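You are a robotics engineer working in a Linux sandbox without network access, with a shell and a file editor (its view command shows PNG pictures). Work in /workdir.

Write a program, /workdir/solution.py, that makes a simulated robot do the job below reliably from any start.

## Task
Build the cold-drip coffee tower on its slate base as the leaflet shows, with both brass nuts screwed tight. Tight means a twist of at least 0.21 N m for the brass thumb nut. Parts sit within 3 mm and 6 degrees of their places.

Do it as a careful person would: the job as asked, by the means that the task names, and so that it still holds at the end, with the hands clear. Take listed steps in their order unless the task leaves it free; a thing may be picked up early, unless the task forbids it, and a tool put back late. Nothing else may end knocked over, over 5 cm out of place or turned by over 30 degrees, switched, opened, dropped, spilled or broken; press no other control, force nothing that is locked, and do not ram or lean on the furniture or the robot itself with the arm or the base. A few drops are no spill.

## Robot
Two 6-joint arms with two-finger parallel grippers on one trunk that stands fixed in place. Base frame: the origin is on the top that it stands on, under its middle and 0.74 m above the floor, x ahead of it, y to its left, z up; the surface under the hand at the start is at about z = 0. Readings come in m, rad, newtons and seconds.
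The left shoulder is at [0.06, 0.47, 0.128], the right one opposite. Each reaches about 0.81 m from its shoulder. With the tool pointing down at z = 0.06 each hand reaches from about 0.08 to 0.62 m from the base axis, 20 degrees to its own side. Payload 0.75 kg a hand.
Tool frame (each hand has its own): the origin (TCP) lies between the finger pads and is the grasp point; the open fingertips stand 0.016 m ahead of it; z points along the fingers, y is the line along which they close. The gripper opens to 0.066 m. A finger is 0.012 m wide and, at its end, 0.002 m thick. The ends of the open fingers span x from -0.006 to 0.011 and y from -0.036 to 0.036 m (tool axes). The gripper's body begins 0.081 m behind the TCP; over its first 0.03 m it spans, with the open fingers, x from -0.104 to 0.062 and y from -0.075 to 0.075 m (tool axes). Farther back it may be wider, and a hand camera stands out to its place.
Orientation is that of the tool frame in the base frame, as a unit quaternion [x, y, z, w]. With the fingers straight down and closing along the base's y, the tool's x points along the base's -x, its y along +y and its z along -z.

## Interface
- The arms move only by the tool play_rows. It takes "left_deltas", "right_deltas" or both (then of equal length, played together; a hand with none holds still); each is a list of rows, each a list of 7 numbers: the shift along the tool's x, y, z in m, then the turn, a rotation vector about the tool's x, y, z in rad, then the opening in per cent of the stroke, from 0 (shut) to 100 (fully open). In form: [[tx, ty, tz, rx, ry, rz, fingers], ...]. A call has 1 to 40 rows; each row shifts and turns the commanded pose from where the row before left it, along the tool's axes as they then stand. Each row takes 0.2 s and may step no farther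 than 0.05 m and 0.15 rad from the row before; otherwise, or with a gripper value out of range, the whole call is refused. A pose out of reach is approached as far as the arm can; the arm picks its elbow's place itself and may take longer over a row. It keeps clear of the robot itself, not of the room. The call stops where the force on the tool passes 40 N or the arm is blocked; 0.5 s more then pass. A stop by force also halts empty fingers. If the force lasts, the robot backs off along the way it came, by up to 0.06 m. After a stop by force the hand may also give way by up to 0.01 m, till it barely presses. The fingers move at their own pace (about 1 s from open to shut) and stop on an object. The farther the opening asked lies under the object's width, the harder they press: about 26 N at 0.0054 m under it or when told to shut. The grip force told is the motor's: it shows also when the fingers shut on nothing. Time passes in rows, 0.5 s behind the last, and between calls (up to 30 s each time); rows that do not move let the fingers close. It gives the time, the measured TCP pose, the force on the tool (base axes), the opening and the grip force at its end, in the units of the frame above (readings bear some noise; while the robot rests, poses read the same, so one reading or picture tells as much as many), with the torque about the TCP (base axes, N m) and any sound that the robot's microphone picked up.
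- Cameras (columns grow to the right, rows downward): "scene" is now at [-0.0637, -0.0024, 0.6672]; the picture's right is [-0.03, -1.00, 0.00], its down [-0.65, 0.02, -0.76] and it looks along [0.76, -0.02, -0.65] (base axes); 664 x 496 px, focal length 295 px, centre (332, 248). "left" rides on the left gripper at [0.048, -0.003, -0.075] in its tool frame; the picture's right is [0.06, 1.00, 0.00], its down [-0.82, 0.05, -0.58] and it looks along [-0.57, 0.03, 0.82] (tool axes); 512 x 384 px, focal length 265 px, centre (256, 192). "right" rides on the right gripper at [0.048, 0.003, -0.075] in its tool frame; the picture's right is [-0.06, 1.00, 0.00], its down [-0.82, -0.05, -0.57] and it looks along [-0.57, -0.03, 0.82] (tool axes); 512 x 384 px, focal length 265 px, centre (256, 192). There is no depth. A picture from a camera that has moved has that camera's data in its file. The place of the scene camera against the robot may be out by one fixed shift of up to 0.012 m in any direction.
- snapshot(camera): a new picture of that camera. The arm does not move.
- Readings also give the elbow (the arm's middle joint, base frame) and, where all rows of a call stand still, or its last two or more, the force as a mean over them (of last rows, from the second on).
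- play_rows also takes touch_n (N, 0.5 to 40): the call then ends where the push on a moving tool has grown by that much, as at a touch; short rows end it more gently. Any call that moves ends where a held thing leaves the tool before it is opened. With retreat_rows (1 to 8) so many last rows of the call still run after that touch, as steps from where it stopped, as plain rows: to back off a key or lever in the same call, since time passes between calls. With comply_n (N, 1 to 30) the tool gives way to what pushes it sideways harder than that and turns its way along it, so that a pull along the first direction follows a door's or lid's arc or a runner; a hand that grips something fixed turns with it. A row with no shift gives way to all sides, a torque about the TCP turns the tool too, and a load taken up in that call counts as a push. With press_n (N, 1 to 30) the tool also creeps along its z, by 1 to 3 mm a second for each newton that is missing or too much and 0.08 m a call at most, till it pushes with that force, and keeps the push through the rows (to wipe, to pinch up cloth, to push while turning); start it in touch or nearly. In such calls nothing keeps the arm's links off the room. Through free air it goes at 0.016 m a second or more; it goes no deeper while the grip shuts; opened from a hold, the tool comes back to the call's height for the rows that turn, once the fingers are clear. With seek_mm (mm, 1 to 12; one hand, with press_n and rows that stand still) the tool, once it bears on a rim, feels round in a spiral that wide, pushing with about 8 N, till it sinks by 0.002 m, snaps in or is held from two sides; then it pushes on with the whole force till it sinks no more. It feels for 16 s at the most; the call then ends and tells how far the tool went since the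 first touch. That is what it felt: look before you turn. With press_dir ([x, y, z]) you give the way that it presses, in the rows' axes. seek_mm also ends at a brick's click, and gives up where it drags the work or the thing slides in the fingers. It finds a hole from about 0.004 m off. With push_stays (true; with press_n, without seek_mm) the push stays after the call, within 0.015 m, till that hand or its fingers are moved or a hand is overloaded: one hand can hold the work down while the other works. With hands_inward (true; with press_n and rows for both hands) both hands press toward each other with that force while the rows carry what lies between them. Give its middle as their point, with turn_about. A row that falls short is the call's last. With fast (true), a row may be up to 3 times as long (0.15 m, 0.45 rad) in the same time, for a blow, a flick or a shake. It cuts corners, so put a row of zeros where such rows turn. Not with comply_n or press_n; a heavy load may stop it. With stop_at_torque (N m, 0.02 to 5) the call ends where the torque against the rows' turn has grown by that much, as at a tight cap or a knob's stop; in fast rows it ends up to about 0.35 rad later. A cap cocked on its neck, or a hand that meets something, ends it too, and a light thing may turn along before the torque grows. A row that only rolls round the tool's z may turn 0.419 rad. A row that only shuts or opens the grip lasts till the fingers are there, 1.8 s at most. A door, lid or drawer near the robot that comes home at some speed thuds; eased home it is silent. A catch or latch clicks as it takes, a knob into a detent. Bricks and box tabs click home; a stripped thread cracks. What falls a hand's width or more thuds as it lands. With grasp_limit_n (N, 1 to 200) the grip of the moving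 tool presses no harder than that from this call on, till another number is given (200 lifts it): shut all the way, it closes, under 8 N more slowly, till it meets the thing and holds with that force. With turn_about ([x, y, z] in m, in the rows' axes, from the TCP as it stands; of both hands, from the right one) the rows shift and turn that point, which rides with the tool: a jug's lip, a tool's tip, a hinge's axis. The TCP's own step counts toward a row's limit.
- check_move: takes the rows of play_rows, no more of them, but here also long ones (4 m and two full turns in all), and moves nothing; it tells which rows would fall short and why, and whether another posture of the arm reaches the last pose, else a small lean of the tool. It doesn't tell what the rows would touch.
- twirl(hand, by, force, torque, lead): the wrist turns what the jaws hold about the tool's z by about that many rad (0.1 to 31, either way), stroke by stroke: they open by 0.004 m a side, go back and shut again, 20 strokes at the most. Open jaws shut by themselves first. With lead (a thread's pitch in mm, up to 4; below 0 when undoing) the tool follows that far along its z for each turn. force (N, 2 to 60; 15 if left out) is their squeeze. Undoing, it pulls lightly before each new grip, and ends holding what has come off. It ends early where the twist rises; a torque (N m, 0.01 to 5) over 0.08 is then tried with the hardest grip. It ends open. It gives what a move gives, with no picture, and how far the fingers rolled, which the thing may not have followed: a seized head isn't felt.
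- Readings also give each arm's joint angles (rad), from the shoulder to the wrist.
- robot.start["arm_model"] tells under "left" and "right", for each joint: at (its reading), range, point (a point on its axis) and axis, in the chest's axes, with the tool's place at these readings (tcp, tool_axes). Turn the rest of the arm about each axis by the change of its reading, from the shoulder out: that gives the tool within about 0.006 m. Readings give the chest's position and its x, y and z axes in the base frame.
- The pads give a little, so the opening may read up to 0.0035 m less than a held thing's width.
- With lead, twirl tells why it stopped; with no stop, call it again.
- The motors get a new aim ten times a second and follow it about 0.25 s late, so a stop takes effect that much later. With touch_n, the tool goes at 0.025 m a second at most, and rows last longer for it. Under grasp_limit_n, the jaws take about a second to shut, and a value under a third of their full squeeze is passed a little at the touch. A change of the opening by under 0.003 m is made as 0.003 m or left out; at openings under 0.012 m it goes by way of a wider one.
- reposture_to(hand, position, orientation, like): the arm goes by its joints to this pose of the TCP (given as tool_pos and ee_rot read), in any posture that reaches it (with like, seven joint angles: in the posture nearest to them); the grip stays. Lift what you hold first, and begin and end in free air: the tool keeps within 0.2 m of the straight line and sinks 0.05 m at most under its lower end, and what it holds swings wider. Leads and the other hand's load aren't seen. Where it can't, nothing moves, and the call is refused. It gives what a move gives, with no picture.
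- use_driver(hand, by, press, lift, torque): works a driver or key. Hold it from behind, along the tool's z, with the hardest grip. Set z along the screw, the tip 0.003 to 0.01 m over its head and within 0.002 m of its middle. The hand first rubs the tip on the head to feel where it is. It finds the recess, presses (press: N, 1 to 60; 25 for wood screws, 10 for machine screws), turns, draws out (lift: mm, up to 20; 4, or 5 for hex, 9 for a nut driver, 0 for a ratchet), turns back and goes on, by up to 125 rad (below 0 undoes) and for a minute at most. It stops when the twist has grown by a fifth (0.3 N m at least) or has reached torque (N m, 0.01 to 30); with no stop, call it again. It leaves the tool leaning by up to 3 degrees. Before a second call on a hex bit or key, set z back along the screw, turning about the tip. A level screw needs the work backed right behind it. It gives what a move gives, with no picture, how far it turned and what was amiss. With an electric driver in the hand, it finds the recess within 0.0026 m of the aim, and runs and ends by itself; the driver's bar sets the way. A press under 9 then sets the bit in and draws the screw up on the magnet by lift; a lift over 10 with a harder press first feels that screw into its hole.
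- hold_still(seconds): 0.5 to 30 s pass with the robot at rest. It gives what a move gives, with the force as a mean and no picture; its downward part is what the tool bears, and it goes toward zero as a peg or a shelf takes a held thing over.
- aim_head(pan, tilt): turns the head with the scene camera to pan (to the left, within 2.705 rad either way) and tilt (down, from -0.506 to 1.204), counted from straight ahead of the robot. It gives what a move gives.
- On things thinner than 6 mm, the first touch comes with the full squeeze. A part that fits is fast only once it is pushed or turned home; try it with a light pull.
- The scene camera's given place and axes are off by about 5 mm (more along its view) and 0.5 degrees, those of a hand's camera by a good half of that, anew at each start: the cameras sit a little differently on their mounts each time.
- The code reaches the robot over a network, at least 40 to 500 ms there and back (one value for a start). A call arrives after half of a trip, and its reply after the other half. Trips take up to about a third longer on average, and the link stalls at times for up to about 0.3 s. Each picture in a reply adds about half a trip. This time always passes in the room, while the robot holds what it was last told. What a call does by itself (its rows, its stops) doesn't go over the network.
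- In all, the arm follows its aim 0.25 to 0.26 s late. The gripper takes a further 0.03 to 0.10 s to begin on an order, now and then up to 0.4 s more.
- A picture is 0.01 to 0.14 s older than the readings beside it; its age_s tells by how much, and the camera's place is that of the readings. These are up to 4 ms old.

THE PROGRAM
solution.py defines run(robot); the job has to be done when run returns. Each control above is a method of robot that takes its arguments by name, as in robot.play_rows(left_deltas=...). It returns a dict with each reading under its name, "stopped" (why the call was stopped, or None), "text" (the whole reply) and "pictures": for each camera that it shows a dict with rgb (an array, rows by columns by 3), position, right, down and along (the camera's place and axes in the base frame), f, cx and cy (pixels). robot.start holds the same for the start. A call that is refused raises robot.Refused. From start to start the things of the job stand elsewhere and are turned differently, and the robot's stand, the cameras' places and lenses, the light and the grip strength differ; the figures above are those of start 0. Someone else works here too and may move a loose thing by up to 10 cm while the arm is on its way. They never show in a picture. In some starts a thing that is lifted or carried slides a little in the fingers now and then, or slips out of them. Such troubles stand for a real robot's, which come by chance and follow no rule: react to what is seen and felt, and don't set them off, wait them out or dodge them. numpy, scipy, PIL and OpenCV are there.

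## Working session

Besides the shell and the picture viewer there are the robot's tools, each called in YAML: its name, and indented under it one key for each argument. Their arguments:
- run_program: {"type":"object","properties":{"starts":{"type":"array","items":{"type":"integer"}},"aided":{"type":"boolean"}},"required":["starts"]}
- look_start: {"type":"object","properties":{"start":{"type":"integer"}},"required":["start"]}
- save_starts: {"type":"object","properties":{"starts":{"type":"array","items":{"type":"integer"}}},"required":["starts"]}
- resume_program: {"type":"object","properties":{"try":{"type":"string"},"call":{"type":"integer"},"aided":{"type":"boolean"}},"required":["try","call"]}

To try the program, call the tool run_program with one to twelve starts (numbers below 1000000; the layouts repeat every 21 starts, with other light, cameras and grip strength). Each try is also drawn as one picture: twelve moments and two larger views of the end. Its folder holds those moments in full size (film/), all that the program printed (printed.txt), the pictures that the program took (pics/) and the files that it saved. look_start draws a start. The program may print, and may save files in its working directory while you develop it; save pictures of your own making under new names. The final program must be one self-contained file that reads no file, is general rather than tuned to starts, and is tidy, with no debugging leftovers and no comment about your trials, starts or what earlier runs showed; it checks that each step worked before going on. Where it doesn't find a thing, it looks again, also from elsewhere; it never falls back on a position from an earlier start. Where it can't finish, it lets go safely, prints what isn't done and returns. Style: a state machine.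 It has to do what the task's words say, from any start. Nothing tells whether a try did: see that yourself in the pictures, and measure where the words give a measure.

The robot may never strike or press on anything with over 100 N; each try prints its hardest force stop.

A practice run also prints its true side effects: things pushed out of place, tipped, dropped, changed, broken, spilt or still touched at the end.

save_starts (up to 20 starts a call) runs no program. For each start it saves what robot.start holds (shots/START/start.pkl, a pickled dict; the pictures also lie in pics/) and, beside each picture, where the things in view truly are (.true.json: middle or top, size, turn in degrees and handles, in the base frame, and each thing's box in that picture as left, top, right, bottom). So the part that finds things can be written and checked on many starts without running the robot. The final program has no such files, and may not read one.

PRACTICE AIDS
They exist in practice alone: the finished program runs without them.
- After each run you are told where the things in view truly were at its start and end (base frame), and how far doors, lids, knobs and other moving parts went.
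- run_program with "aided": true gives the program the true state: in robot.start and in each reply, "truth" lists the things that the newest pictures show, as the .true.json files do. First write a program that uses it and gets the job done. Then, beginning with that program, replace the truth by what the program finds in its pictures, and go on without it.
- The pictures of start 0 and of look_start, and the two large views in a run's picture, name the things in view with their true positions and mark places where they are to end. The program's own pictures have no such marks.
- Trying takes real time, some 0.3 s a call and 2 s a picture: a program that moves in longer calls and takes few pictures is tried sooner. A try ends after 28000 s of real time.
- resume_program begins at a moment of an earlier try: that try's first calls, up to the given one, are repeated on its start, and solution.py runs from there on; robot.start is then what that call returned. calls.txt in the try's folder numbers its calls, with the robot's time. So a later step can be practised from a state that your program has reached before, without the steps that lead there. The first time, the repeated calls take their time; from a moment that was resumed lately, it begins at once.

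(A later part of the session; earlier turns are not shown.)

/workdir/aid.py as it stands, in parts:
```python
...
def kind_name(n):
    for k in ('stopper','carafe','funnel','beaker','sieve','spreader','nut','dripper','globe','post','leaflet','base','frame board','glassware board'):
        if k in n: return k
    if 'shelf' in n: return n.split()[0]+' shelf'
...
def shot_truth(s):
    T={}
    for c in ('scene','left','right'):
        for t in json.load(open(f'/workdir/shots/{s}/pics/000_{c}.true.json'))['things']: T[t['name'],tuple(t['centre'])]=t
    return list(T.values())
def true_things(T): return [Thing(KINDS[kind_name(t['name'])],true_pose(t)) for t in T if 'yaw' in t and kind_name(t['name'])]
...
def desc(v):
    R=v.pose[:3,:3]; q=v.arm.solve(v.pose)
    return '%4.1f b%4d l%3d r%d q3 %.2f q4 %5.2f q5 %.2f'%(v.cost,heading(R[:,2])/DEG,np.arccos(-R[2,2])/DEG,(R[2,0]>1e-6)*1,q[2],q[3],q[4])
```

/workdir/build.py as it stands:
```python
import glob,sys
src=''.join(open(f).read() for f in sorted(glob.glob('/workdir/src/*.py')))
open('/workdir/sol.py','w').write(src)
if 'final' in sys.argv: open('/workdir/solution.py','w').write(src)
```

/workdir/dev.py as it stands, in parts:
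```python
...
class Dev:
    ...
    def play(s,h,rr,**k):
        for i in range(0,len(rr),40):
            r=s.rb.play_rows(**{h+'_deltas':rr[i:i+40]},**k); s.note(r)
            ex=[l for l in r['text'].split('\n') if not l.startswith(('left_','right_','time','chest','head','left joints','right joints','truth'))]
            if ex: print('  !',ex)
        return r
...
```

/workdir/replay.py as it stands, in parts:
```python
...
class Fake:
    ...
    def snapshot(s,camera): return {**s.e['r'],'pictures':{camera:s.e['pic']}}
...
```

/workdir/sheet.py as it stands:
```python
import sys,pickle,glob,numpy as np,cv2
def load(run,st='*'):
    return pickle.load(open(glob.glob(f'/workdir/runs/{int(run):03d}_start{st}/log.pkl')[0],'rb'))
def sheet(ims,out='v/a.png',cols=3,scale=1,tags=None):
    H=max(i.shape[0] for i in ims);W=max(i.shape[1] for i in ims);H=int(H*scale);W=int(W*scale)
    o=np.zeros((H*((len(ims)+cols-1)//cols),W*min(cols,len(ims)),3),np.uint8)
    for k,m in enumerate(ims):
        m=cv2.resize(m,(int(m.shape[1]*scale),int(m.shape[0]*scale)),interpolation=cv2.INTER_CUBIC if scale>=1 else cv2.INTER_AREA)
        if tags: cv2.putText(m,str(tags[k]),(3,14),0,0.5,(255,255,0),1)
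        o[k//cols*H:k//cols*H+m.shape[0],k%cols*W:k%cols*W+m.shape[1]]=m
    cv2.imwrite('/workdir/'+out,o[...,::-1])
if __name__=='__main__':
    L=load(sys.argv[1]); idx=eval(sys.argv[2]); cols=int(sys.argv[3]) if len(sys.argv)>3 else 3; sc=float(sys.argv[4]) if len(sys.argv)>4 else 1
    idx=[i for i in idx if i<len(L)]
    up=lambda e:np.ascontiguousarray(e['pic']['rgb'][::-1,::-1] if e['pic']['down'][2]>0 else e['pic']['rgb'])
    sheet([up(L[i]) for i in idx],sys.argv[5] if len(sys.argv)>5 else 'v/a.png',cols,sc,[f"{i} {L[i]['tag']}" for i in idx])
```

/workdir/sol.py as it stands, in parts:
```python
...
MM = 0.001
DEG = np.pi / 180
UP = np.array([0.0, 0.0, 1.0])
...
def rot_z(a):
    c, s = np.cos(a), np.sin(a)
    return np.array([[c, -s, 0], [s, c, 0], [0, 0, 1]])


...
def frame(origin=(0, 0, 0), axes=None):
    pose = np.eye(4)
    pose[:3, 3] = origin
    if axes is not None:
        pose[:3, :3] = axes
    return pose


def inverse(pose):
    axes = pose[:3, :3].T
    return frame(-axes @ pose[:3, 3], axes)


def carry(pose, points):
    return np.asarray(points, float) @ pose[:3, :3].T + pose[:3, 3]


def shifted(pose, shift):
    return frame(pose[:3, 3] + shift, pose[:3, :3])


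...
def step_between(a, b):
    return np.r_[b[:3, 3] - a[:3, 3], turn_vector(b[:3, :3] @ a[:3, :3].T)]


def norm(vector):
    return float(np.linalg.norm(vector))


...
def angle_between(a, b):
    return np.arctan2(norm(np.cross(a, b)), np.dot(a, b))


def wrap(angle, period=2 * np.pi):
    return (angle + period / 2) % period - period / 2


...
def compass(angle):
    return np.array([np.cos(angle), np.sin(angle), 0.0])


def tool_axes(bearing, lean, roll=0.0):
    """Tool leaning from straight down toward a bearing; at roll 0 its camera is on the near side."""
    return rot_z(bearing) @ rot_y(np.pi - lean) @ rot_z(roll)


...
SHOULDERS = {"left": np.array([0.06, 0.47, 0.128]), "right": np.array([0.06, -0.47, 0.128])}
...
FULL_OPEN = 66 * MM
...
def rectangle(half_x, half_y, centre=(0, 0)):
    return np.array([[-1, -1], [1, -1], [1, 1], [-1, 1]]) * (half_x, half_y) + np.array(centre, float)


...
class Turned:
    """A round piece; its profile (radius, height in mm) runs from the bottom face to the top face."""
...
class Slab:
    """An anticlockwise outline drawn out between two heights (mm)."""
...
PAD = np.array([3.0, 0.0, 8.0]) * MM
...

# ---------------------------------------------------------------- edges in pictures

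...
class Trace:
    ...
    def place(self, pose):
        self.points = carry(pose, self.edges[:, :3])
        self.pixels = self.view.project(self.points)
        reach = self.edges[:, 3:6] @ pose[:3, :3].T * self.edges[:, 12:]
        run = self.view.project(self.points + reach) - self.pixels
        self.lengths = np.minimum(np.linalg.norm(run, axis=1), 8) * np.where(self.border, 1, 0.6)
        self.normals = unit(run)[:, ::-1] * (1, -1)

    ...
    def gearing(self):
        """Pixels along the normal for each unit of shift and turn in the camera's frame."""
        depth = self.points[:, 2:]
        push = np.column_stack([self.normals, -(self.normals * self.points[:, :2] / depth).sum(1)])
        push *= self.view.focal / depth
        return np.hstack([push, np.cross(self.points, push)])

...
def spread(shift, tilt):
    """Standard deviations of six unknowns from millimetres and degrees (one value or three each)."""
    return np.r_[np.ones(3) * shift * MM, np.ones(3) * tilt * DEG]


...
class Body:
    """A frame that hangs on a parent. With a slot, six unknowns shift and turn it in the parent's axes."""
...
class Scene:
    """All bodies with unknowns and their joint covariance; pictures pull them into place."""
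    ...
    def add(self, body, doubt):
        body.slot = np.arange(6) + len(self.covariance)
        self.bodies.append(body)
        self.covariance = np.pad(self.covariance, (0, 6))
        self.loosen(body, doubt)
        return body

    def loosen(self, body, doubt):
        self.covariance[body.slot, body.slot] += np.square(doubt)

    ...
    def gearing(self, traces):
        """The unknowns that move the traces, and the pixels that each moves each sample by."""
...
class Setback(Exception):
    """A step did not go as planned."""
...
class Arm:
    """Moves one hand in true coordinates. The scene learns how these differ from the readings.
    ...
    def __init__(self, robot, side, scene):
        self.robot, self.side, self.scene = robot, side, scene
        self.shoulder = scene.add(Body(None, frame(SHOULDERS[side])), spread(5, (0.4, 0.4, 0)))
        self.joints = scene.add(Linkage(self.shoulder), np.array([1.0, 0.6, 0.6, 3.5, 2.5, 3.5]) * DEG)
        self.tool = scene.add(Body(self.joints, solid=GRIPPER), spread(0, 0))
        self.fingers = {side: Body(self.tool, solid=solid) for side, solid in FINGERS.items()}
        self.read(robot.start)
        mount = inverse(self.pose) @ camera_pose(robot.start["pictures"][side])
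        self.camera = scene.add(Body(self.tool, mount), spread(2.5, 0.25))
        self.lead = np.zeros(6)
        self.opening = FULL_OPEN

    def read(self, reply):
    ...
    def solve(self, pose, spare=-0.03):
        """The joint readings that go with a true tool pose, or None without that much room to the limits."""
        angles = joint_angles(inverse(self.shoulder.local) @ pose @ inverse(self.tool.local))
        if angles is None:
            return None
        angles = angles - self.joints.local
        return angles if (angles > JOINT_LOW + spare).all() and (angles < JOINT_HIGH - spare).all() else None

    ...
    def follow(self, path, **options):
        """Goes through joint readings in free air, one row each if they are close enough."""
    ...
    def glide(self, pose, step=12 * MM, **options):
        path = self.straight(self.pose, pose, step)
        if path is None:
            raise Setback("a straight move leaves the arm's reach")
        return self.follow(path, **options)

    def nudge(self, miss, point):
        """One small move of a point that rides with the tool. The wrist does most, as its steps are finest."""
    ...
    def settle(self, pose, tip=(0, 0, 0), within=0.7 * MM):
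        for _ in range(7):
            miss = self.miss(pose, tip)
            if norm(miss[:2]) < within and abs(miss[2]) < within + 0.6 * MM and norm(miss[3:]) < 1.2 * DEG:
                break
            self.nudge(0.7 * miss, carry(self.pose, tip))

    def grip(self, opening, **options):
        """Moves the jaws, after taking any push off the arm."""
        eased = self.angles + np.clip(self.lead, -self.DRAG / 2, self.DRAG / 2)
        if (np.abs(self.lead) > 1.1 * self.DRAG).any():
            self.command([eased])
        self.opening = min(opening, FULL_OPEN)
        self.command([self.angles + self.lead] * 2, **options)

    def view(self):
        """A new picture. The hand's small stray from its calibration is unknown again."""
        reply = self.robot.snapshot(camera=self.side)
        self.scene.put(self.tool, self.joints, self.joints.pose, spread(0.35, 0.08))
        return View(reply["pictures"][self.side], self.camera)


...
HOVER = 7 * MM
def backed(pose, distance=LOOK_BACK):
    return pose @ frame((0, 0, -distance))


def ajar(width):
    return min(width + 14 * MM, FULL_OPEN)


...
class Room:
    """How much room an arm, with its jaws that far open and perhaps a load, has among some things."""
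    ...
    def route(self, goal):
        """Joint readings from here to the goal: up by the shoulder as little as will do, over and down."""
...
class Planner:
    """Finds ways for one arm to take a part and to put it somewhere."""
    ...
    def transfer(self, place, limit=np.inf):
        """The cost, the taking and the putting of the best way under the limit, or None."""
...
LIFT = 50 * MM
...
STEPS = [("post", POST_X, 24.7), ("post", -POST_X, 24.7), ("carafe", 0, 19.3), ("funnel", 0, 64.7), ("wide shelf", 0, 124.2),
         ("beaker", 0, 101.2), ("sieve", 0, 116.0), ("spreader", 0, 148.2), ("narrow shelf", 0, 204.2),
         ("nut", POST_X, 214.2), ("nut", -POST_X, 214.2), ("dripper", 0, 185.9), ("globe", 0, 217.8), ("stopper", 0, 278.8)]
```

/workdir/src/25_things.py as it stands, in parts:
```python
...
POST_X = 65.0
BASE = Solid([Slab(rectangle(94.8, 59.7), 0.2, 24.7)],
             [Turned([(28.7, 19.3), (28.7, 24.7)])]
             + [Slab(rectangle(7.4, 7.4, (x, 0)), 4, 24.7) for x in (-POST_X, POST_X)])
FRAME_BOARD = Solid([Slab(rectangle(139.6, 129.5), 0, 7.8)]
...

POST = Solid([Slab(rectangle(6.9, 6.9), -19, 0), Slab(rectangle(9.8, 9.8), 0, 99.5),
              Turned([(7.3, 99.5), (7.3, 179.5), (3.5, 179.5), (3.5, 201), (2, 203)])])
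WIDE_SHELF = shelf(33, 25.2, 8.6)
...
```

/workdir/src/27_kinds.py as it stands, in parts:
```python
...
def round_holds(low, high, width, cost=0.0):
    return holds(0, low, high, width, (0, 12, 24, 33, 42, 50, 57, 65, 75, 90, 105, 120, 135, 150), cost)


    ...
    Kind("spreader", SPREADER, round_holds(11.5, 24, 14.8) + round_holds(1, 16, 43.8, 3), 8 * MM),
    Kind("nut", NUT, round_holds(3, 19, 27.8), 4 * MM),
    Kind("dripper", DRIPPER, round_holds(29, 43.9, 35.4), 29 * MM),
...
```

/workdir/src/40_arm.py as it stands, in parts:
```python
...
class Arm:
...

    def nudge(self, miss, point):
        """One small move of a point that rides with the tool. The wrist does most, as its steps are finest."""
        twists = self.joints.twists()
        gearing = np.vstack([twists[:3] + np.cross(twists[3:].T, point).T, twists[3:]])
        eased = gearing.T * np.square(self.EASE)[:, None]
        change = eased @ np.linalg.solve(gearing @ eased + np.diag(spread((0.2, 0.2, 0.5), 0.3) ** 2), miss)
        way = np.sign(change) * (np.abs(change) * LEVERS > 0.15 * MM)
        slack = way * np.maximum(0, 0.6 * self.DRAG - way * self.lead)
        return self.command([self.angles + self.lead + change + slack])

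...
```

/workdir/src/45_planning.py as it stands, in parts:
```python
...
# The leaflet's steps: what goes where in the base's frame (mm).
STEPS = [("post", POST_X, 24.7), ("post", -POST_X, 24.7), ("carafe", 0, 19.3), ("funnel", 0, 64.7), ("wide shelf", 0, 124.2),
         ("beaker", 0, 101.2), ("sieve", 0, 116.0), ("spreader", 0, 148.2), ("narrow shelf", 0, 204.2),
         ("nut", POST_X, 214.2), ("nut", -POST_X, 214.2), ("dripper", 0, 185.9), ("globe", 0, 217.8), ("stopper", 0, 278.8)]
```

```bash
cd /workdir
python3 - <<'E'
s=open('src/40_arm.py').read()
s=s.replace('''        self.lead = np.zeros(6)
''','''        self.grasp = scene.add(Body(self.tool, frame(PAD)), spread(0, 0))
        self.load = None
        self.lead = np.zeros(6)
''')
open('src/40_arm.py','w').write(s)
E
cat > src/60_skills.py <<'E'
# ---------------------------------------------------------------- skills

def polar(side, bearing, radius, height, lean, roll):
    """A tool pose given from a shoulder, angles in degrees."""
    point = SHOULDERS[side] * (1, 1, 0) + compass(bearing * DEG) * radius + UP * height
    return frame(point, tool_axes(bearing * DEG, lean * DEG, roll * DEG))


PARKED = {"left": (40, 0.3, 0.32, 0, 0), "right": (-40, 0.3, 0.32, 0, 0)}
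SURVEY = {"right": [(25, 0.46, 0.29, 40, -160), (42, 0.38, 0.31, 0, 0), (18, 0.3, 0.32, -5, 0)],
          "left": [(-25, 0.5, 0.29, 40, 160), (-15, 0.34, 0.32, 35, 160), (-50, 0.52, 0.29, 50, 160),
                   (-42, 0.34, 0.32, -5, 0), (-12, 0.3, 0.32, -5, 0)]}


class Bench:
    """The robot and the things on the table."""

    def __init__(self, robot):
        self.robot, self.scene = robot, Scene()
        self.arms = [Arm(robot, side, self.scene) for side in SHOULDERS]
        self.things = []

    def all(self, name):
        return [thing for thing in self.things if thing.kind.name == name]

    @property
    def base(self):
        return self.all("base")[0]

    def room(self, arm):
        load = arm.load and (arm.load.solid, inverse(arm.pose) @ arm.load.pose)
        return Room(arm, [thing for thing in self.things if thing is not arm.load], max(arm.width, arm.opening), load)

    def travel(self, arm, pose):
        goal = arm.solve(pose)
        if goal is None or not arm.follow(self.room(arm).route(goal)):
            raise Setback("the arm did not get there")

    def park(self, arm):
        pose = polar(arm.side, *PARKED[arm.side])
        if norm(step_between(arm.pose, pose)[:3]) > 50 * MM:
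            self.travel(arm, pose)

    def make_way(self, arm):
        for other in self.arms:
            if other is not arm:
                self.park(other)

    def fit(self, arm, view, bodies, **options):
        others = [body for body in (*self.things, *arm.fingers.values()) if body not in bodies]
        return {body: trace for (_, body), trace in self.scene.fit([view], bodies, others, **options).items()}

    def landmarks(self):
        return [thing for thing in self.things if thing.kind.folds < 24 and thing.kind.name != "leaflet"
                and all(thing is not arm.load for arm in self.arms)]

    def calibrate(self, arm):
        self.make_way(arm)
        fingers = list(arm.fingers.values())
        for count, stand in enumerate(SURVEY[arm.side]):
            self.travel(arm, polar(arm.side, *stand))
            view = arm.view()
            self.fit(arm, view, fingers, slide=20 * (count == 0), reaches=(10, 6, 4, 2))
            self.fit(arm, view, self.landmarks(), slide=(45, 12, 8)[min(count, 2)],
                     rolls=(0,) if count else range(-12, 13, 2), reaches=(12, 7, 4, 2))

    def place_of(self, step):
        return self.base.pose @ frame((step[1] * MM, 0, step[2] * MM))

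    def plan(self, part, place):
        best = None
        for arm in self.arms:
            best = Planner(arm, part, self.things).transfer(place, best[0] if best else np.inf) or best
        if not best:
            raise Setback("no way to bring the " + part.kind.name)
        return best[1:]

    def take(self, part, taking):
        arm = taking.arm
        self.make_way(arm)
        arm.opening = FULL_OPEN
        local = inverse(part.pose) @ taking.pose
        self.travel(arm, backed(taking.pose))
        view = arm.view()
        self.scene.loosen(part, spread((3, 3, 1), 1))
        self.fit(arm, view, [t for t in self.landmarks() if t is not part] + list(arm.fingers.values()))
        self.fit(arm, view, [part], slide=12, reaches=(8, 4, 2))
        arm.glide(backed(part.pose @ local, 30 * MM))
        view = arm.view()
        self.fit(arm, view, [part])
        arm.opening = ajar(taking.hold.width)
        arm.glide(backed(part.pose @ local, 14 * MM), 5 * MM)
        arm.settle(backed(part.pose @ local, 14 * MM), within=1.5 * MM)
        arm.glide(part.pose @ local, 5 * MM)
        arm.settle(part.pose @ local, within=0.8 * MM)
        arm.grip(0, grasp_limit_n=200 if part.kind.folds < 24 else 12)
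        if not -5 * MM < arm.width - taking.hold.width < 2 * MM:
            raise Setback("the jaws missed the " + part.kind.name)
        held = inverse(arm.pose) @ part.pose
        held[1, 3] -= carry(held @ local, PAD)[1]
        self.scene.put(arm.grasp, arm.tool, arm.pose @ frame(PAD), spread((1, 0.5, 1), (1.5, 2.5, 1)))
        self.scene.put(part, arm.grasp, arm.pose @ held, spread(0, 0))
        arm.load = part
        arm.glide(shifted(arm.pose, UP * LIFT), 6 * MM)
        self.check_load(arm)

    def check_load(self, arm):
        view = arm.view()
        self.scene.loosen(arm.grasp, spread((1, 0.2, 1), (0.5, 2, 0.5)))
        self.fit(arm, view, [arm.load], reaches=(12, 7, 4, 2))
        self.fit(arm, view, self.landmarks() + list(arm.fingers.values()))

    def seated(self, arm, place, near):
        """The tool pose, close to a given one, that has the load at its place."""
        held = inverse(arm.pose) @ arm.load.pose
        axes = (inverse(place) @ near @ held)[:3, :3]
        spin = np.arctan2(axes[1, 0] - axes[0, 1], axes[0, 0] + axes[1, 1])
        if arm.load.kind.folds < 24:
            spin -= wrap(spin, 2 * np.pi / arm.load.kind.folds)
        return place @ frame(axes=rot_z(spin)) @ inverse(held)

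    def put(self, part, putting, step):
        arm, rise = putting.arm, UP * (part.kind.sink + HOVER)
        self.travel(arm, backed(shifted(self.seated(arm, self.place_of(step), putting.pose), rise)))
        self.check_load(arm)
        arm.glide(shifted(self.seated(arm, self.place_of(step), putting.pose), rise))
        self.check_load(arm)
        goal = self.seated(arm, self.place_of(step), putting.pose)
        self.lower(arm, goal)
        self.scene.loosen(self.base, spread((1, 1, 0), (0, 0, 0.7)))
        arm.grip(ajar(arm.width))
        arm.load = None
        self.scene.put(part, self.base, self.place_of(step), spread(2, 2))
        arm.glide(backed(arm.pose, 25 * MM), 6 * MM)
        arm.opening = FULL_OPEN
        arm.glide(backed(goal))
        view = arm.view()
        self.fit(arm, view, [t for t in self.landmarks() if t is not part])
        self.fit(arm, view, [part])

    def lower(self, arm, goal):
        part = arm.load
        tip = carry(inverse(arm.pose) @ part.pose, UP * part.solid.corners[:, 2].min())
        arm.settle(shifted(goal, UP * (part.kind.sink + 3 * MM)), tip, 0.6 * MM)
        owed = 0.0
        for _ in range(40):
            miss = arm.miss(goal, tip)
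            left = -miss[2]
            if left < 0.5 * MM or owed > 8 * MM:
                break
            down = min(left, 4 * MM)
            arm.nudge(np.r_[0.5 * miss[:2], -down, 0.5 * miss[3:]], carry(arm.pose, tip))
            owed = max(0.0, owed + down - left - arm.miss(goal, tip)[2])
        return left


E
python3 build.py
cat > harness.py <<'E'
# development harness: logs calls, fits and truth
import sys,os,time,traceback
import sol
from aid import *
np.set_printoptions(precision=1,suppress=True,linewidth=200)
class H: f=None; n=0; truth=[]; tag=''; calls=0; t=0; bench=None; last=None
def log(*a):
    if H.f is None: H.f=open('log.txt','w')
    print('%4d'%H.calls,*a,file=H.f,flush=True)
class Spy:
    def __init__(s,rb): s.rb=rb; s.start=rb.start; s.Refused=rb.Refused; s.rec=[]; H.truth=rb.start.get('truth') or []
    def __getattr__(s,name):
        def call(**k):
            r=getattr(s.rb,name)(**k); H.calls+=1; H.t=r.get('time_s',H.t)
            if r.get('truth') and r.get('pictures'): H.truth=r['truth']
            if r.get('pictures'): H.n+=1
            s.rec.append((name,k,{**r,'pictures':{c:{**p,'rgb':cv2.imencode('.png',p['rgb'])[1]} for c,p in (r.get('pictures') or {}).items()}}))
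            ex=[l for l in r['text'].split('\n') if not l.startswith(('left_','right_','time','chest','head','left joints','right joints','truth','taken'))]
            if ex and name!='snapshot': log('  !',name,ex)
            return r
        return call
    def save(s): pickle.dump((s.start,s.rec),open('rec.pkl','wb'))
def things(): 
    t=H.truth; return t['things'] if isinstance(t,dict) else t
def truth_of(b):
    c=[t for t in things() if kind_name(t['name'])==b.kind.name]
    return min(c,key=lambda t:norm(t['centre']-b.centre)) if c else None
def say(b):
    t=truth_of(b); tilt=angle_between(b.pose[:3,2],UP)/DEG
    return '%s tilt %.1f'%(b.kind.name,tilt)+(' err %s ttilt %s'%((b.centre-t['centre'])*1e3,t['tilt']) if t else ' at %s'%(b.centre*1e3))
def overlay(view,traces):
    if not hasattr(view,'m'): view.m=np.ascontiguousarray((255*(view.rgb/255.)**.7).astype(np.uint8)); view.n=H.n; cv2.putText(view.m,'%d %s'%(H.n,H.tag),(3,14),0,0.5,(255,255,0),1)
    for t in traces:
        for p,b in zip(np.round(t.pixels).astype(int),t.border):
            if 0<=p[0]<view.m.shape[1] and 0<=p[1]<view.m.shape[0]: view.m[p[1],p[0]]=(0,255,0) if b else (255,0,255)
    os.makedirs('o',exist_ok=True); cv2.imwrite('o_%03d.jpg'%view.n,view.m[...,::-1],[1,95,cv2.IMWRITE_JPEG_SAMPLING_FACTOR,0x111111])
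def wrap_(cls,name,after=None,before=None):
    f=getattr(cls,name)
    def g(s,*a,**k):
        if before: before(s,*a,**k)
        r=f(s,*a,**k)
        if after: after(s,r,*a,**k)
        return r
    setattr(cls,name,g)
def after_fit(s,r,arm,view,bodies,**k):
    overlay(view,r.values()); main=[b for b in bodies if hasattr(b,'kind') and (len(bodies)<3 or b.kind.name=='base') and r[b].length>20]
    ln=sum(t.length for t in r.values())
    log('fit',H.n,'sup %.2f len %d'%(sum(t.length*t.support for t in r.values())/(ln+1e-9),ln),*['| %.2f %s'%(r[b].support,say(b)) for b in main], *(['grasp',step_between(frame(PAD),arm.grasp.local)/spread(1,1)] if bodies==[arm.load] else []))
wrap_(Bench,'fit',after_fit)
wrap_(Arm,'grip',lambda s,r,o,**k:log('grip %.1f -> %.1f force %.1f'%(o*1e3,s.width*1e3,s.reply[s.side+'_finger_force'])))
def bn(s,*a): H.last=s.pose
wrap_(Arm,'nudge',lambda s,r,m,p:log('   nudge',m/spread(1,1),'did',(carry(s.pose@inverse(H.last),p)-p)*1e3,'z %.1f'%(carry(s.pose@inverse(H.last),p)[2]*1e3),'F',np.array(s.reply[s.side+'_force']),'lead',s.lead*1e3),bn)
def aided_things(b):
    for a in b.arms: b.park(a)
def seed(b,T):
    for t in true_things(T):
        if not any(o.kind is t.kind and norm(o.centre-t.centre)<.02 for o in b.things):
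            b.things.append(b.scene.add(t,spread((.5,.5,0),(0,0,.4)) if t.kind.folds<24 else spread(1,1)))
def begin(robot):
    b=Bench(robot); H.bench=b; seed(b,things())
    for a in b.arms: b.park(a)
    robot.aim_head(pan=0.12,tilt=0.85); robot.snapshot(camera='scene'); seed(b,things())
    for a in b.arms: b.calibrate(a); log('joints',a.joints.local/DEG)
    return b
def guarded(f):
    def run(robot):
        spy=Spy(robot)
        try: f(spy)
        except Exception: log(traceback.format_exc()); print(traceback.format_exc()[-300:])
        finally: spy.save()
    return run
E
cat > solution.py <<'E'
import sys; sys.path.insert(0,'/workdir')
from harness import *
@guarded
def run(robot):
    b=begin(robot); done=[]
    for step in STEPS:
        H.tag=step[0]; part=[t for t in b.all(step[0]) if t not in done][0]
        taking,putting=b.plan(part,b.place_of(step)); log('=====',step,taking.arm.side,desc(taking),desc(putting))
        b.take(part,taking); b.put(part,putting,step); done.append(part)
        log('RESULT',step_between(b.place_of(step),part.pose)/spread(1,1),truth_of(part))
E
cat > ov.py <<'E'
import sys,glob,cv2
from sheet import sheet
d=glob.glob('runs/%03d_start%s'%(int(sys.argv[1]),sys.argv[2]))[0]
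ims=[cv2.imread(d+'/o_%03d.jpg'%i) for i in eval(sys.argv[3])]
sheet([m[...,::-1] for m in ims if m is not None],cols=int(sys.argv[4]) if len(sys.argv)>4 else 3,scale=float(sys.argv[5]) if len(sys.argv)>5 else 1)
E
```

```text
(no output)
```

run_program:
  starts: [9]
  aided: true

```text
start 9: the program ran to its end; ended at 112 s after 55 calls; force stops 0; side effects: none; picture: runs/014_start9/film.png
truly, at the start (base frame, m): slate tower base middle [0.493, -0.021, 0.013], turned -162.0 degrees; cherry post middle [0.502, -0.411, 0.026], turned 86.0 degrees; cherry post middle [0.505, -0.361, 0.026], turned 86.0 degrees; wide tower shelf middle [0.516, -0.292, 0.021], turned 176.0 degrees; narrow tower shelf middle [0.521, -0.212, 0.021], turned 176.0 degrees; amber glass carafe middle [0.406, 0.165, 0.04], turned -115.0 degrees; china funnel middle [0.548, 0.191, 0.023], turned -175.0 degrees; glass brewing beaker middle [0.389, 0.286, 0.032], turned 97.0 degrees; steel coffee sieve middle [0.478, 0.297, 0.029], turned 97.0 degrees; drip spreader middle [0.628, 0.108, 0.013], turned 70.0 degrees; brass dripper middle [0.436, 0.43, 0.03], turned -88.0 degrees; blue water globe middle [0.377, 0.383, 0.043], turned 97.0 degrees; cherry globe stopper middle [0.512, 0.429, 0.021], turned -93.0 degrees; brass thumb nut middle [0.598, 0.239, 0.017], turned 21.0 degrees; brass thumb nut middle [0.443, 0.37, 0.017], turned 156.0 degrees; coffee tower leaflet middle [0.196, -0.018, 0.133], turned 95.0 degrees
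truly, at the end (base frame, m): slate tower base middle [0.493, -0.021, 0.013], turned -162.0 degrees; cherry post middle [0.431, -0.042, 0.119], turned 18.0 degrees; cherry post middle [0.505, -0.361, 0.026], turned 86.0 degrees; wide tower shelf middle [0.516, -0.292, 0.021], turned 176.0 degrees; narrow tower shelf middle [0.521, -0.212, 0.021], turned 176.0 degrees; amber glass carafe middle [0.406, 0.165, 0.04], turned -115.0 degrees; china funnel middle [0.548, 0.191, 0.023], turned -175.0 degrees; glass brewing beaker middle [0.389, 0.286, 0.032], turned 97.0 degrees; steel coffee sieve middle [0.478, 0.297, 0.029], turned 97.0 degrees; drip spreader middle [0.628, 0.108, 0.013], turned 70.0 degrees; brass dripper middle [0.436, 0.43, 0.03], turned -88.0 degrees; blue water globe middle [0.377, 0.383, 0.043], turned 97.0 degrees; cherry globe stopper middle [0.512, 0.429, 0.021], turned -93.0 degrees; brass thumb nut middle [0.598, 0.239, 0.017], turned 21.0 degrees; brass thumb nut middle [0.443, 0.37, 0.017], turned 156.0 degrees; tower frame board middle [0.515, -0.307, 0.008], turned 86.0 degrees
  taking,putting=b.plan(part,b.place_of(step)); log('=====',step,taking.arm.side,desc(taking),desc(putting))
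                   ~~~~~~^^^^^^^^^^^^^^^^^^^^^^^
  File "/workdir/sol.py", line 1177, in plan
    raise Setback("no way to bring the " + part.kind.name)
sol.Setback: no way to bring the post
```

```bash
cd /workdir && cut -c1-190 runs/014_start9/log.txt | head -60; python3 ov.py 14 9 "range(10,16)"
```

```text
   7 fit 2 sup 0.95 len 553
   7 fit 2 sup 0.84 len 441 | 0.86 base tilt 0.0 err [ 0.  -0.1 -0.6] ttilt 0
   9 fit 3 sup 0.93 len 553
   9 fit 3 sup 0.85 len 653 | 0.87 base tilt 0.0 err [-0.1 -0.3 -0.6] ttilt 0
  11 fit 4 sup 0.95 len 553
  11 fit 4 sup 0.81 len 2224 | 0.84 base tilt 0.0 err [-0.  -0.4 -0.6] ttilt 0
  14 fit 5 sup 0.89 len 553
  14 fit 5 sup 0.78 len 1265 | 0.83 base tilt 0.0 err [-0.1 -0.4 -0.6] ttilt 0
  16 fit 6 sup 0.93 len 553
  16 fit 6 sup 0.81 len 47 | 0.81 base tilt 0.0 err [-0.1 -0.4 -0.6] ttilt 0
  16 joints [-0.4  0.1  0.1  1.7  0.3 -4.5]
  19 fit 7 sup 0.92 len 583
  19 fit 7 sup 0.87 len 2051 | 0.93 base tilt 0.0 err [-0.1 -0.3 -0.6] ttilt 0
  21 fit 8 sup 0.93 len 583
  21 fit 8 sup 0.86 len 2260 | 0.93 base tilt 0.0 err [-0.1 -0.2 -0.6] ttilt 0
  23 fit 9 sup 0.96 len 583
  23 fit 9 sup 0.86 len 1565
  23 joints [ 0.5  0.5 -0.4 -2.4  3.5 -2. ]
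  23 ===== ('post', 65.0, 24.7) right  1.2 b  -3 l 23 r0 q3 1.99 q4 -0.13 q5 0.43  0.7 b 108 l 66 r1 q3 1.46 q4  1.34 q5 1.14
  25 fit 10 sup 0.86 len 1784
  25 fit 10 sup 0.87 len 540 | 0.87 post tilt 89.5 err [-1.6 -0.2  1.6] ttilt 90
  27 fit 11 sup 0.88 len 621 | 0.88 post tilt 89.4 err [-1.8 -0.2  1.8] ttilt 90
  29    nudge [-1.1 -0.  -0.2 -0.3  0.   0. ] did [-0.3  0.2  0.2] z 49.5 F [ 6.4  0.3 -2.7] lead [ 1.2 -7.3  4.4 -1.7  4.  -0.3]
  31    nudge [ 0.4 -0.9  0.   0.1  0.2 -0.1] did [ 0.5 -1.   0.3] z 36.5 F [-6.5 -0.6  0.6] lead [-0.1 12.6 -5.4 -7.3 -3.1 11.4]
  33 grip 0.0 -> 19.2 force 24.7
  35 fit 12 sup 0.81 len 653 | 0.81 post tilt 89.4 err [-1.2  0.1  1.4] ttilt 90 grasp [-0.1  0.1  0.8  0.3 -0.2  0. ]
  35 fit 12 sup 0.83 len 1363
  37 fit 13 sup 0.88 len 660 | 0.88 post tilt 0.9 err [-0.6  1.1 -1.5] ttilt 1 grasp [-0.4  0.1  1.4  0.1 -0.4  0.1]
  37 fit 13 sup 0.91 len 668 | 0.94 base tilt 0.0 err [-0.1 -0.3 -0.6] ttilt 0
  39 fit 14 sup 0.89 len 660 | 0.89 post tilt 0.2 err [ 0.1  1.4 -1.6] ttilt 0 grasp [-0.4  0.   1.4  0.2 -0.4  0.1]
  39 fit 14 sup 0.87 len 711 | 0.85 base tilt 0.0 err [-0.1 -0.3 -0.6] ttilt 0
  40    nudge [-0.2  0.7 -1.9  0.2  0.  -0.1] did [ 1.6  0.5 -1.4] z 29.1 F [2.4 1.  1.3] lead [ 3.9 12.1  4.2  1.1  1.4 -2.8]
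  41    nudge [-1.3  0.3 -1.   0.2  0.1  0.2] did [-1.  -0.2 -1.2] z 27.8 F [3.  0.2 1.6] lead [ 4.6 12.1  2.7  1.2  4.1 -4. ]
  42    nudge [-0.6  0.5 -0.1  0.3  0.   0.2] did [ 0.1 -0.  -0. ] z 27.8 F [2.4 0.2 1.2] lead [ 5.  12.9  3.5  3.5  7.2 -6.6]
  43    nudge [-0.7  0.5 -0.1  0.3  0.   0.2] did [-1.3  0.3 -0.6] z 27.2 F [-3.5 -2.4  1.9] lead [ 5.  11.   4.6  4.8  4.7 -7.3]
  44    nudge [ 0.1  0.2 -4.   0.2 -0.   0. ] did [ 0.1  1.1 -1.3] z 25.8 F [0.  0.3 1.8] lead [  2.9  12.9   8.1   0.4  -1.8 -10.3]
  45    nudge [ 0.1 -0.3 -4.   0.4  0.2  0. ] did [ 0.5 -0.  -2.9] z 22.9 F [1.  0.1 1.5] lead [ 2.3 12.1 10.4 -0.2 -2.3 -6.9]
  46    nudge [-0.2 -0.3 -4.   0.5  0.4 -0. ] did [-0.6 -0.4 -3.5] z 19.4 F [-0.3 -1.3  2.7] lead [ 1.  14.4  5.3 -3.3  3.5 -7.4]
  47    nudge [ 0.1 -0.1 -4.   0.7  0.4  0.2] did [ 0.7  0.3 -4.8] z 14.6 F [2.1 1.9 1.9] lead [-0.5 12.1  4.7 -3.2  6.1 -7.9]
  48    nudge [-0.3 -0.3 -4.   0.9  0.4  0.4] did [-0.6 -0.1 -1.9] z 12.7 F [-3.9 -2.   1.5] lead [ -0.2  13.7   7.4   2.2  -2.8 -10.6]
  49    nudge [ 0.  -0.2 -4.   1.1  0.6  0.2] did [ 0.1 -0.4 -2.9] z 9.8 F [-3.3 -3.3  1.5] lead [  2.   11.4  11.2   4.6  -6.2 -11.6]
  50    nudge [-0.  -0.  -4.   1.1  0.6  0.2] did [ 0.6  0.8 -0.2] z 9.6 F [ 2.1 -0.2  5. ] lead [  2.7  13.8  12.5   0.1  -7.  -11.9]
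  52 grip 33.2 -> 32.8 force 0.1
  55 fit 15 sup 0.94 len 717 | 0.94 base tilt 0.0 err [ 0.  -0.2 -0.6] ttilt 0
  55 fit 15 sup 0.93 len 482 | 0.93 post tilt 0.3 err [ 0.7  0.7 -1.5] ttilt 0
  55 RESULT [ 0.2  0.4  0.8  0.2  0.2 -0.1] {'name': 'cherry post', 'centre': [0.431, -0.042, 0.119], 'size': [0.02, 0.02, 0.222], 'yaw': 18.0, 'tilt': 0, 'foot_top_z': [0.008, 0.23]}
  55 Traceback (most recent call last):
  File "/workdir/harness.py", line 68, in run
    try: f(spy)
         ~^^^^^
  File "solution.py", line 8, in run
    taking,putting=b.plan(part,b.place_of(step)); log('=====',step,taking.arm.side,desc(taking),desc(putting))
                   ~~~~~~^^^^^^^^^^^^^^^^^^^^^^^
  File "/workdir/sol.py", line 1177, in plan
    raise Setback("no way to bring the " + part.kind.name)
sol.Setback: no way to bring the post
```

View /workdir/v/a.png

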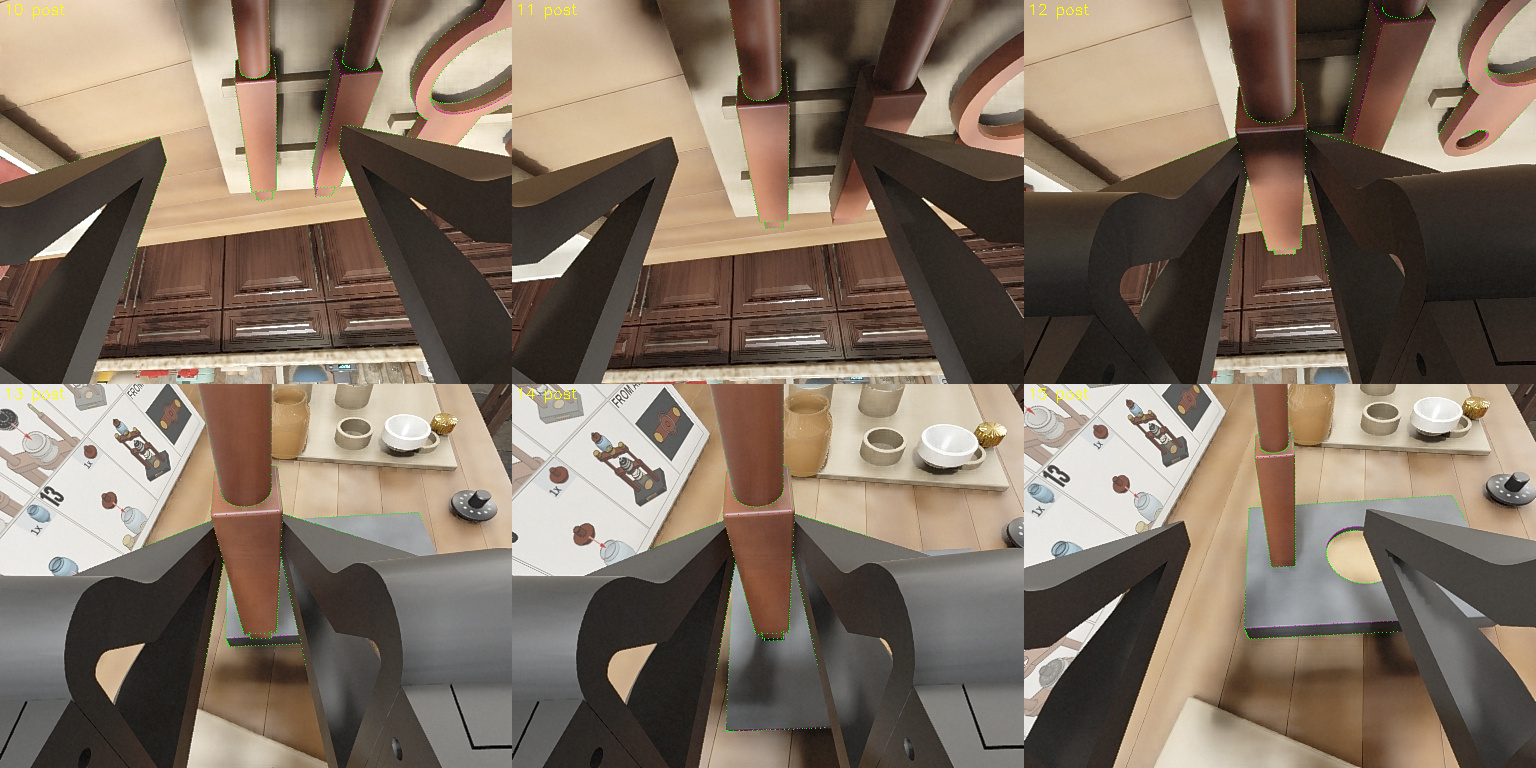

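```bash
cd /workdir && python3 - <<'E'
def sub(f,*pairs):
    s=open(f).read()
    for a,b in zip(pairs[::2],pairs[1::2]):
        assert a in s,(f,a); s=s.replace(a,b)
    open(f,'w').write(s)
open('ed.py','w').write('''def sub(f,*pairs):
    s=open(f).read()
    for a,b in zip(pairs[::2],pairs[1::2]):
        assert a in s,(f,a); s=s.replace(a,b)
    open(f,'w').write(s)
def between(f,a,b,new):
    s=open(f).read(); i=s.index(a); j=s.index(b,i+1) if b else len(s); open(f,'w').write(s[:i]+new+s[j:])
''')
sub('src/25_things.py','0.2, 24.7)],','1.7, 26.3)],','[(28.7, 19.3), (28.7, 24.7)]','[(28.7, 21), (28.7, 26.3)]','4, 24.7) for','6, 26.3) for',
 '''Slab(rectangle(6.9, 6.9), -19, 0), Slab(rectangle(9.8, 9.8), 0, 99.5),
              Turned([(7.3, 99.5), (7.3, 179.5), (3.5, 179.5), (3.5, 201), (2, 203)])''','''Slab(rectangle(6.9, 6.9), -18, 0), Slab(rectangle(9.95, 9.95), 0, 99.8),
              Turned([(7.4, 99.8), (7.4, 179.8), (3.6, 179.8), (3.6, 202), (2, 204)])''')
sub('src/45_planning.py','''("post", POST_X, 24.7), ("post", -POST_X, 24.7), ("carafe", 0, 19.3), ("funnel", 0, 64.7), ("wide shelf", 0, 124.2),
         ("beaker", 0, 101.2), ("sieve", 0, 116.0), ("spreader", 0, 148.2), ("narrow shelf", 0, 204.2),
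         ("nut", POST_X, 214.2), ("nut", -POST_X, 214.2), ("dripper", 0, 185.9), ("globe", 0, 217.8), ("stopper", 0, 278.8)]''',
'''("post", POST_X, 26.4), ("post", -POST_X, 26.4), ("carafe", 0, 21), ("funnel", 0, 66.4), ("wide shelf", 0, 126.4),
         ("beaker", 0, 103.2), ("sieve", 0, 118.0), ("spreader", 0, 150.2), ("narrow shelf", 0, 206.4),
         ("nut", POST_X, 216.4), ("nut", -POST_X, 216.4), ("dripper", 0, 188.1), ("globe", 0, 220), ("stopper", 0, 281)]''')
sub('src/27_kinds.py','round_holds(3, 19, 27.8), 4 * MM','round_holds(3, 19, 27.8), 14 * MM')
sub('src/40_arm.py','def nudge(self, miss, point):','def nudge(self, miss, point, down=0.0):',
'''        way = np.sign''','''        change += np.linalg.solve(gearing.T @ gearing + 1e-6 * np.eye(6), -down * gearing[2])
        way = np.sign''')
sub('src/60_skills.py','arm.nudge(np.r_[0.5 * miss[:2], -down, 0.5 * miss[3:]], carry(arm.pose, tip))','arm.nudge(0.5 * miss * (1, 1, 0, 1, 1, 1), carry(arm.pose, tip), down)')
sub('harness.py',"lambda s,r,m,p:log('   nudge',m/spread(1,1),","lambda s,r,m,p,d=0:log('   nudge %.1f'%(d*1e3),m/spread(1,1),",
"            b.things.append(","""            if t.kind.name=='base' and (t.pose[:3,3]-SHOULDERS['right'])@t.pose[:3,0]<0: t.local=t.local@frame(axes=rot_z(np.pi))
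            b.things.append(""")
E
python3 build.py
```

```text
(no output)
```

run_program:
  starts: [9]
  aided: true

```text
start 9: the program ran to its end; ended at 583 s after 352 calls; force stops 0; side effects: none; picture: runs/015_start9/film.png
truly, at the start (base frame, m): slate tower base middle [0.493, -0.021, 0.013], turned -162.0 degrees; cherry post middle [0.502, -0.411, 0.026], turned 86.0 degrees; cherry post middle [0.505, -0.361, 0.026], turned 86.0 degrees; wide tower shelf middle [0.516, -0.292, 0.021], turned 176.0 degrees; narrow tower shelf middle [0.521, -0.212, 0.021], turned 176.0 degrees; amber glass carafe middle [0.406, 0.165, 0.04], turned -115.0 degrees; china funnel middle [0.548, 0.191, 0.023], turned -175.0 degrees; glass brewing beaker middle [0.389, 0.286, 0.032], turned 97.0 degrees; steel coffee sieve middle [0.478, 0.297, 0.029], turned 97.0 degrees; drip spreader middle [0.628, 0.108, 0.013], turned 70.0 degrees; brass dripper middle [0.436, 0.43, 0.03], turned -88.0 degrees; blue water globe middle [0.377, 0.383, 0.043], turned 97.0 degrees; cherry globe stopper middle [0.512, 0.429, 0.021], turned -93.0 degrees; brass thumb nut middle [0.598, 0.239, 0.017], turned 21.0 degrees; brass thumb nut middle [0.443, 0.37, 0.017], turned 156.0 degrees; coffee tower leaflet middle [0.196, -0.018, 0.133], turned 95.0 degrees
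truly, at the end (base frame, m): slate tower base middle [0.493, -0.021, 0.013], turned -162.0 degrees; cherry post middle [0.554, -0.001, 0.119], turned -71.0 degrees; cherry post middle [0.431, -0.042, 0.119], turned 18.0 degrees; wide tower shelf middle [0.493, -0.021, 0.132], turned -162.0 degrees; narrow tower shelf middle [0.493, -0.021, 0.212], turned -162.0 degrees; amber glass carafe middle [0.493, -0.021, 0.055], turned 148.0 degrees; china funnel middle [0.493, -0.017, 0.085], turned 82.0 degrees; glass brewing beaker middle [0.492, -0.022, 0.128], turned -46.0 degrees; steel coffee sieve middle [0.492, -0.022, 0.141], turned -34.0 degrees; drip spreader middle [0.493, -0.023, 0.166], turned 43.0 degrees; blue water globe middle [0.377, 0.383, 0.043], turned 97.0 degrees; cherry globe stopper middle [0.512, 0.429, 0.021], turned -93.0 degrees; brass thumb nut middle [0.557, 0.329, 0.017], turned 26.0 degrees; brass thumb nut middle [0.443, 0.37, 0.017], turned 156.0 degrees; tower glassware board middle [0.473, 0.296, 0.021], turned 97.0 degrees; small red t-shirt middle [0.564, -0.699, 0.039], its own corners (two of the hem, then the upper outer ends) [[0.609, -0.688, 0.007], [0.567, -0.686, 0.005], [0.51, -0.632, 0.005], [0.596, -0.798, 0.005]], the middle of its top edge [0.513, -0.719, 0.011], 20% lying open
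 try: f(spy)
         ~^^^^^
  File "solution.py", line 9, in run
    b.take(part,taking); b.put(part,putting,step); done.append(part)
    ~~~~~~^^^^^^^^^^^^^
  File "/workdir/sol.py", line 1201, in take
    raise Setback("the jaws missed the " + part.kind.name)
sol.Setback: the jaws missed the nut
```

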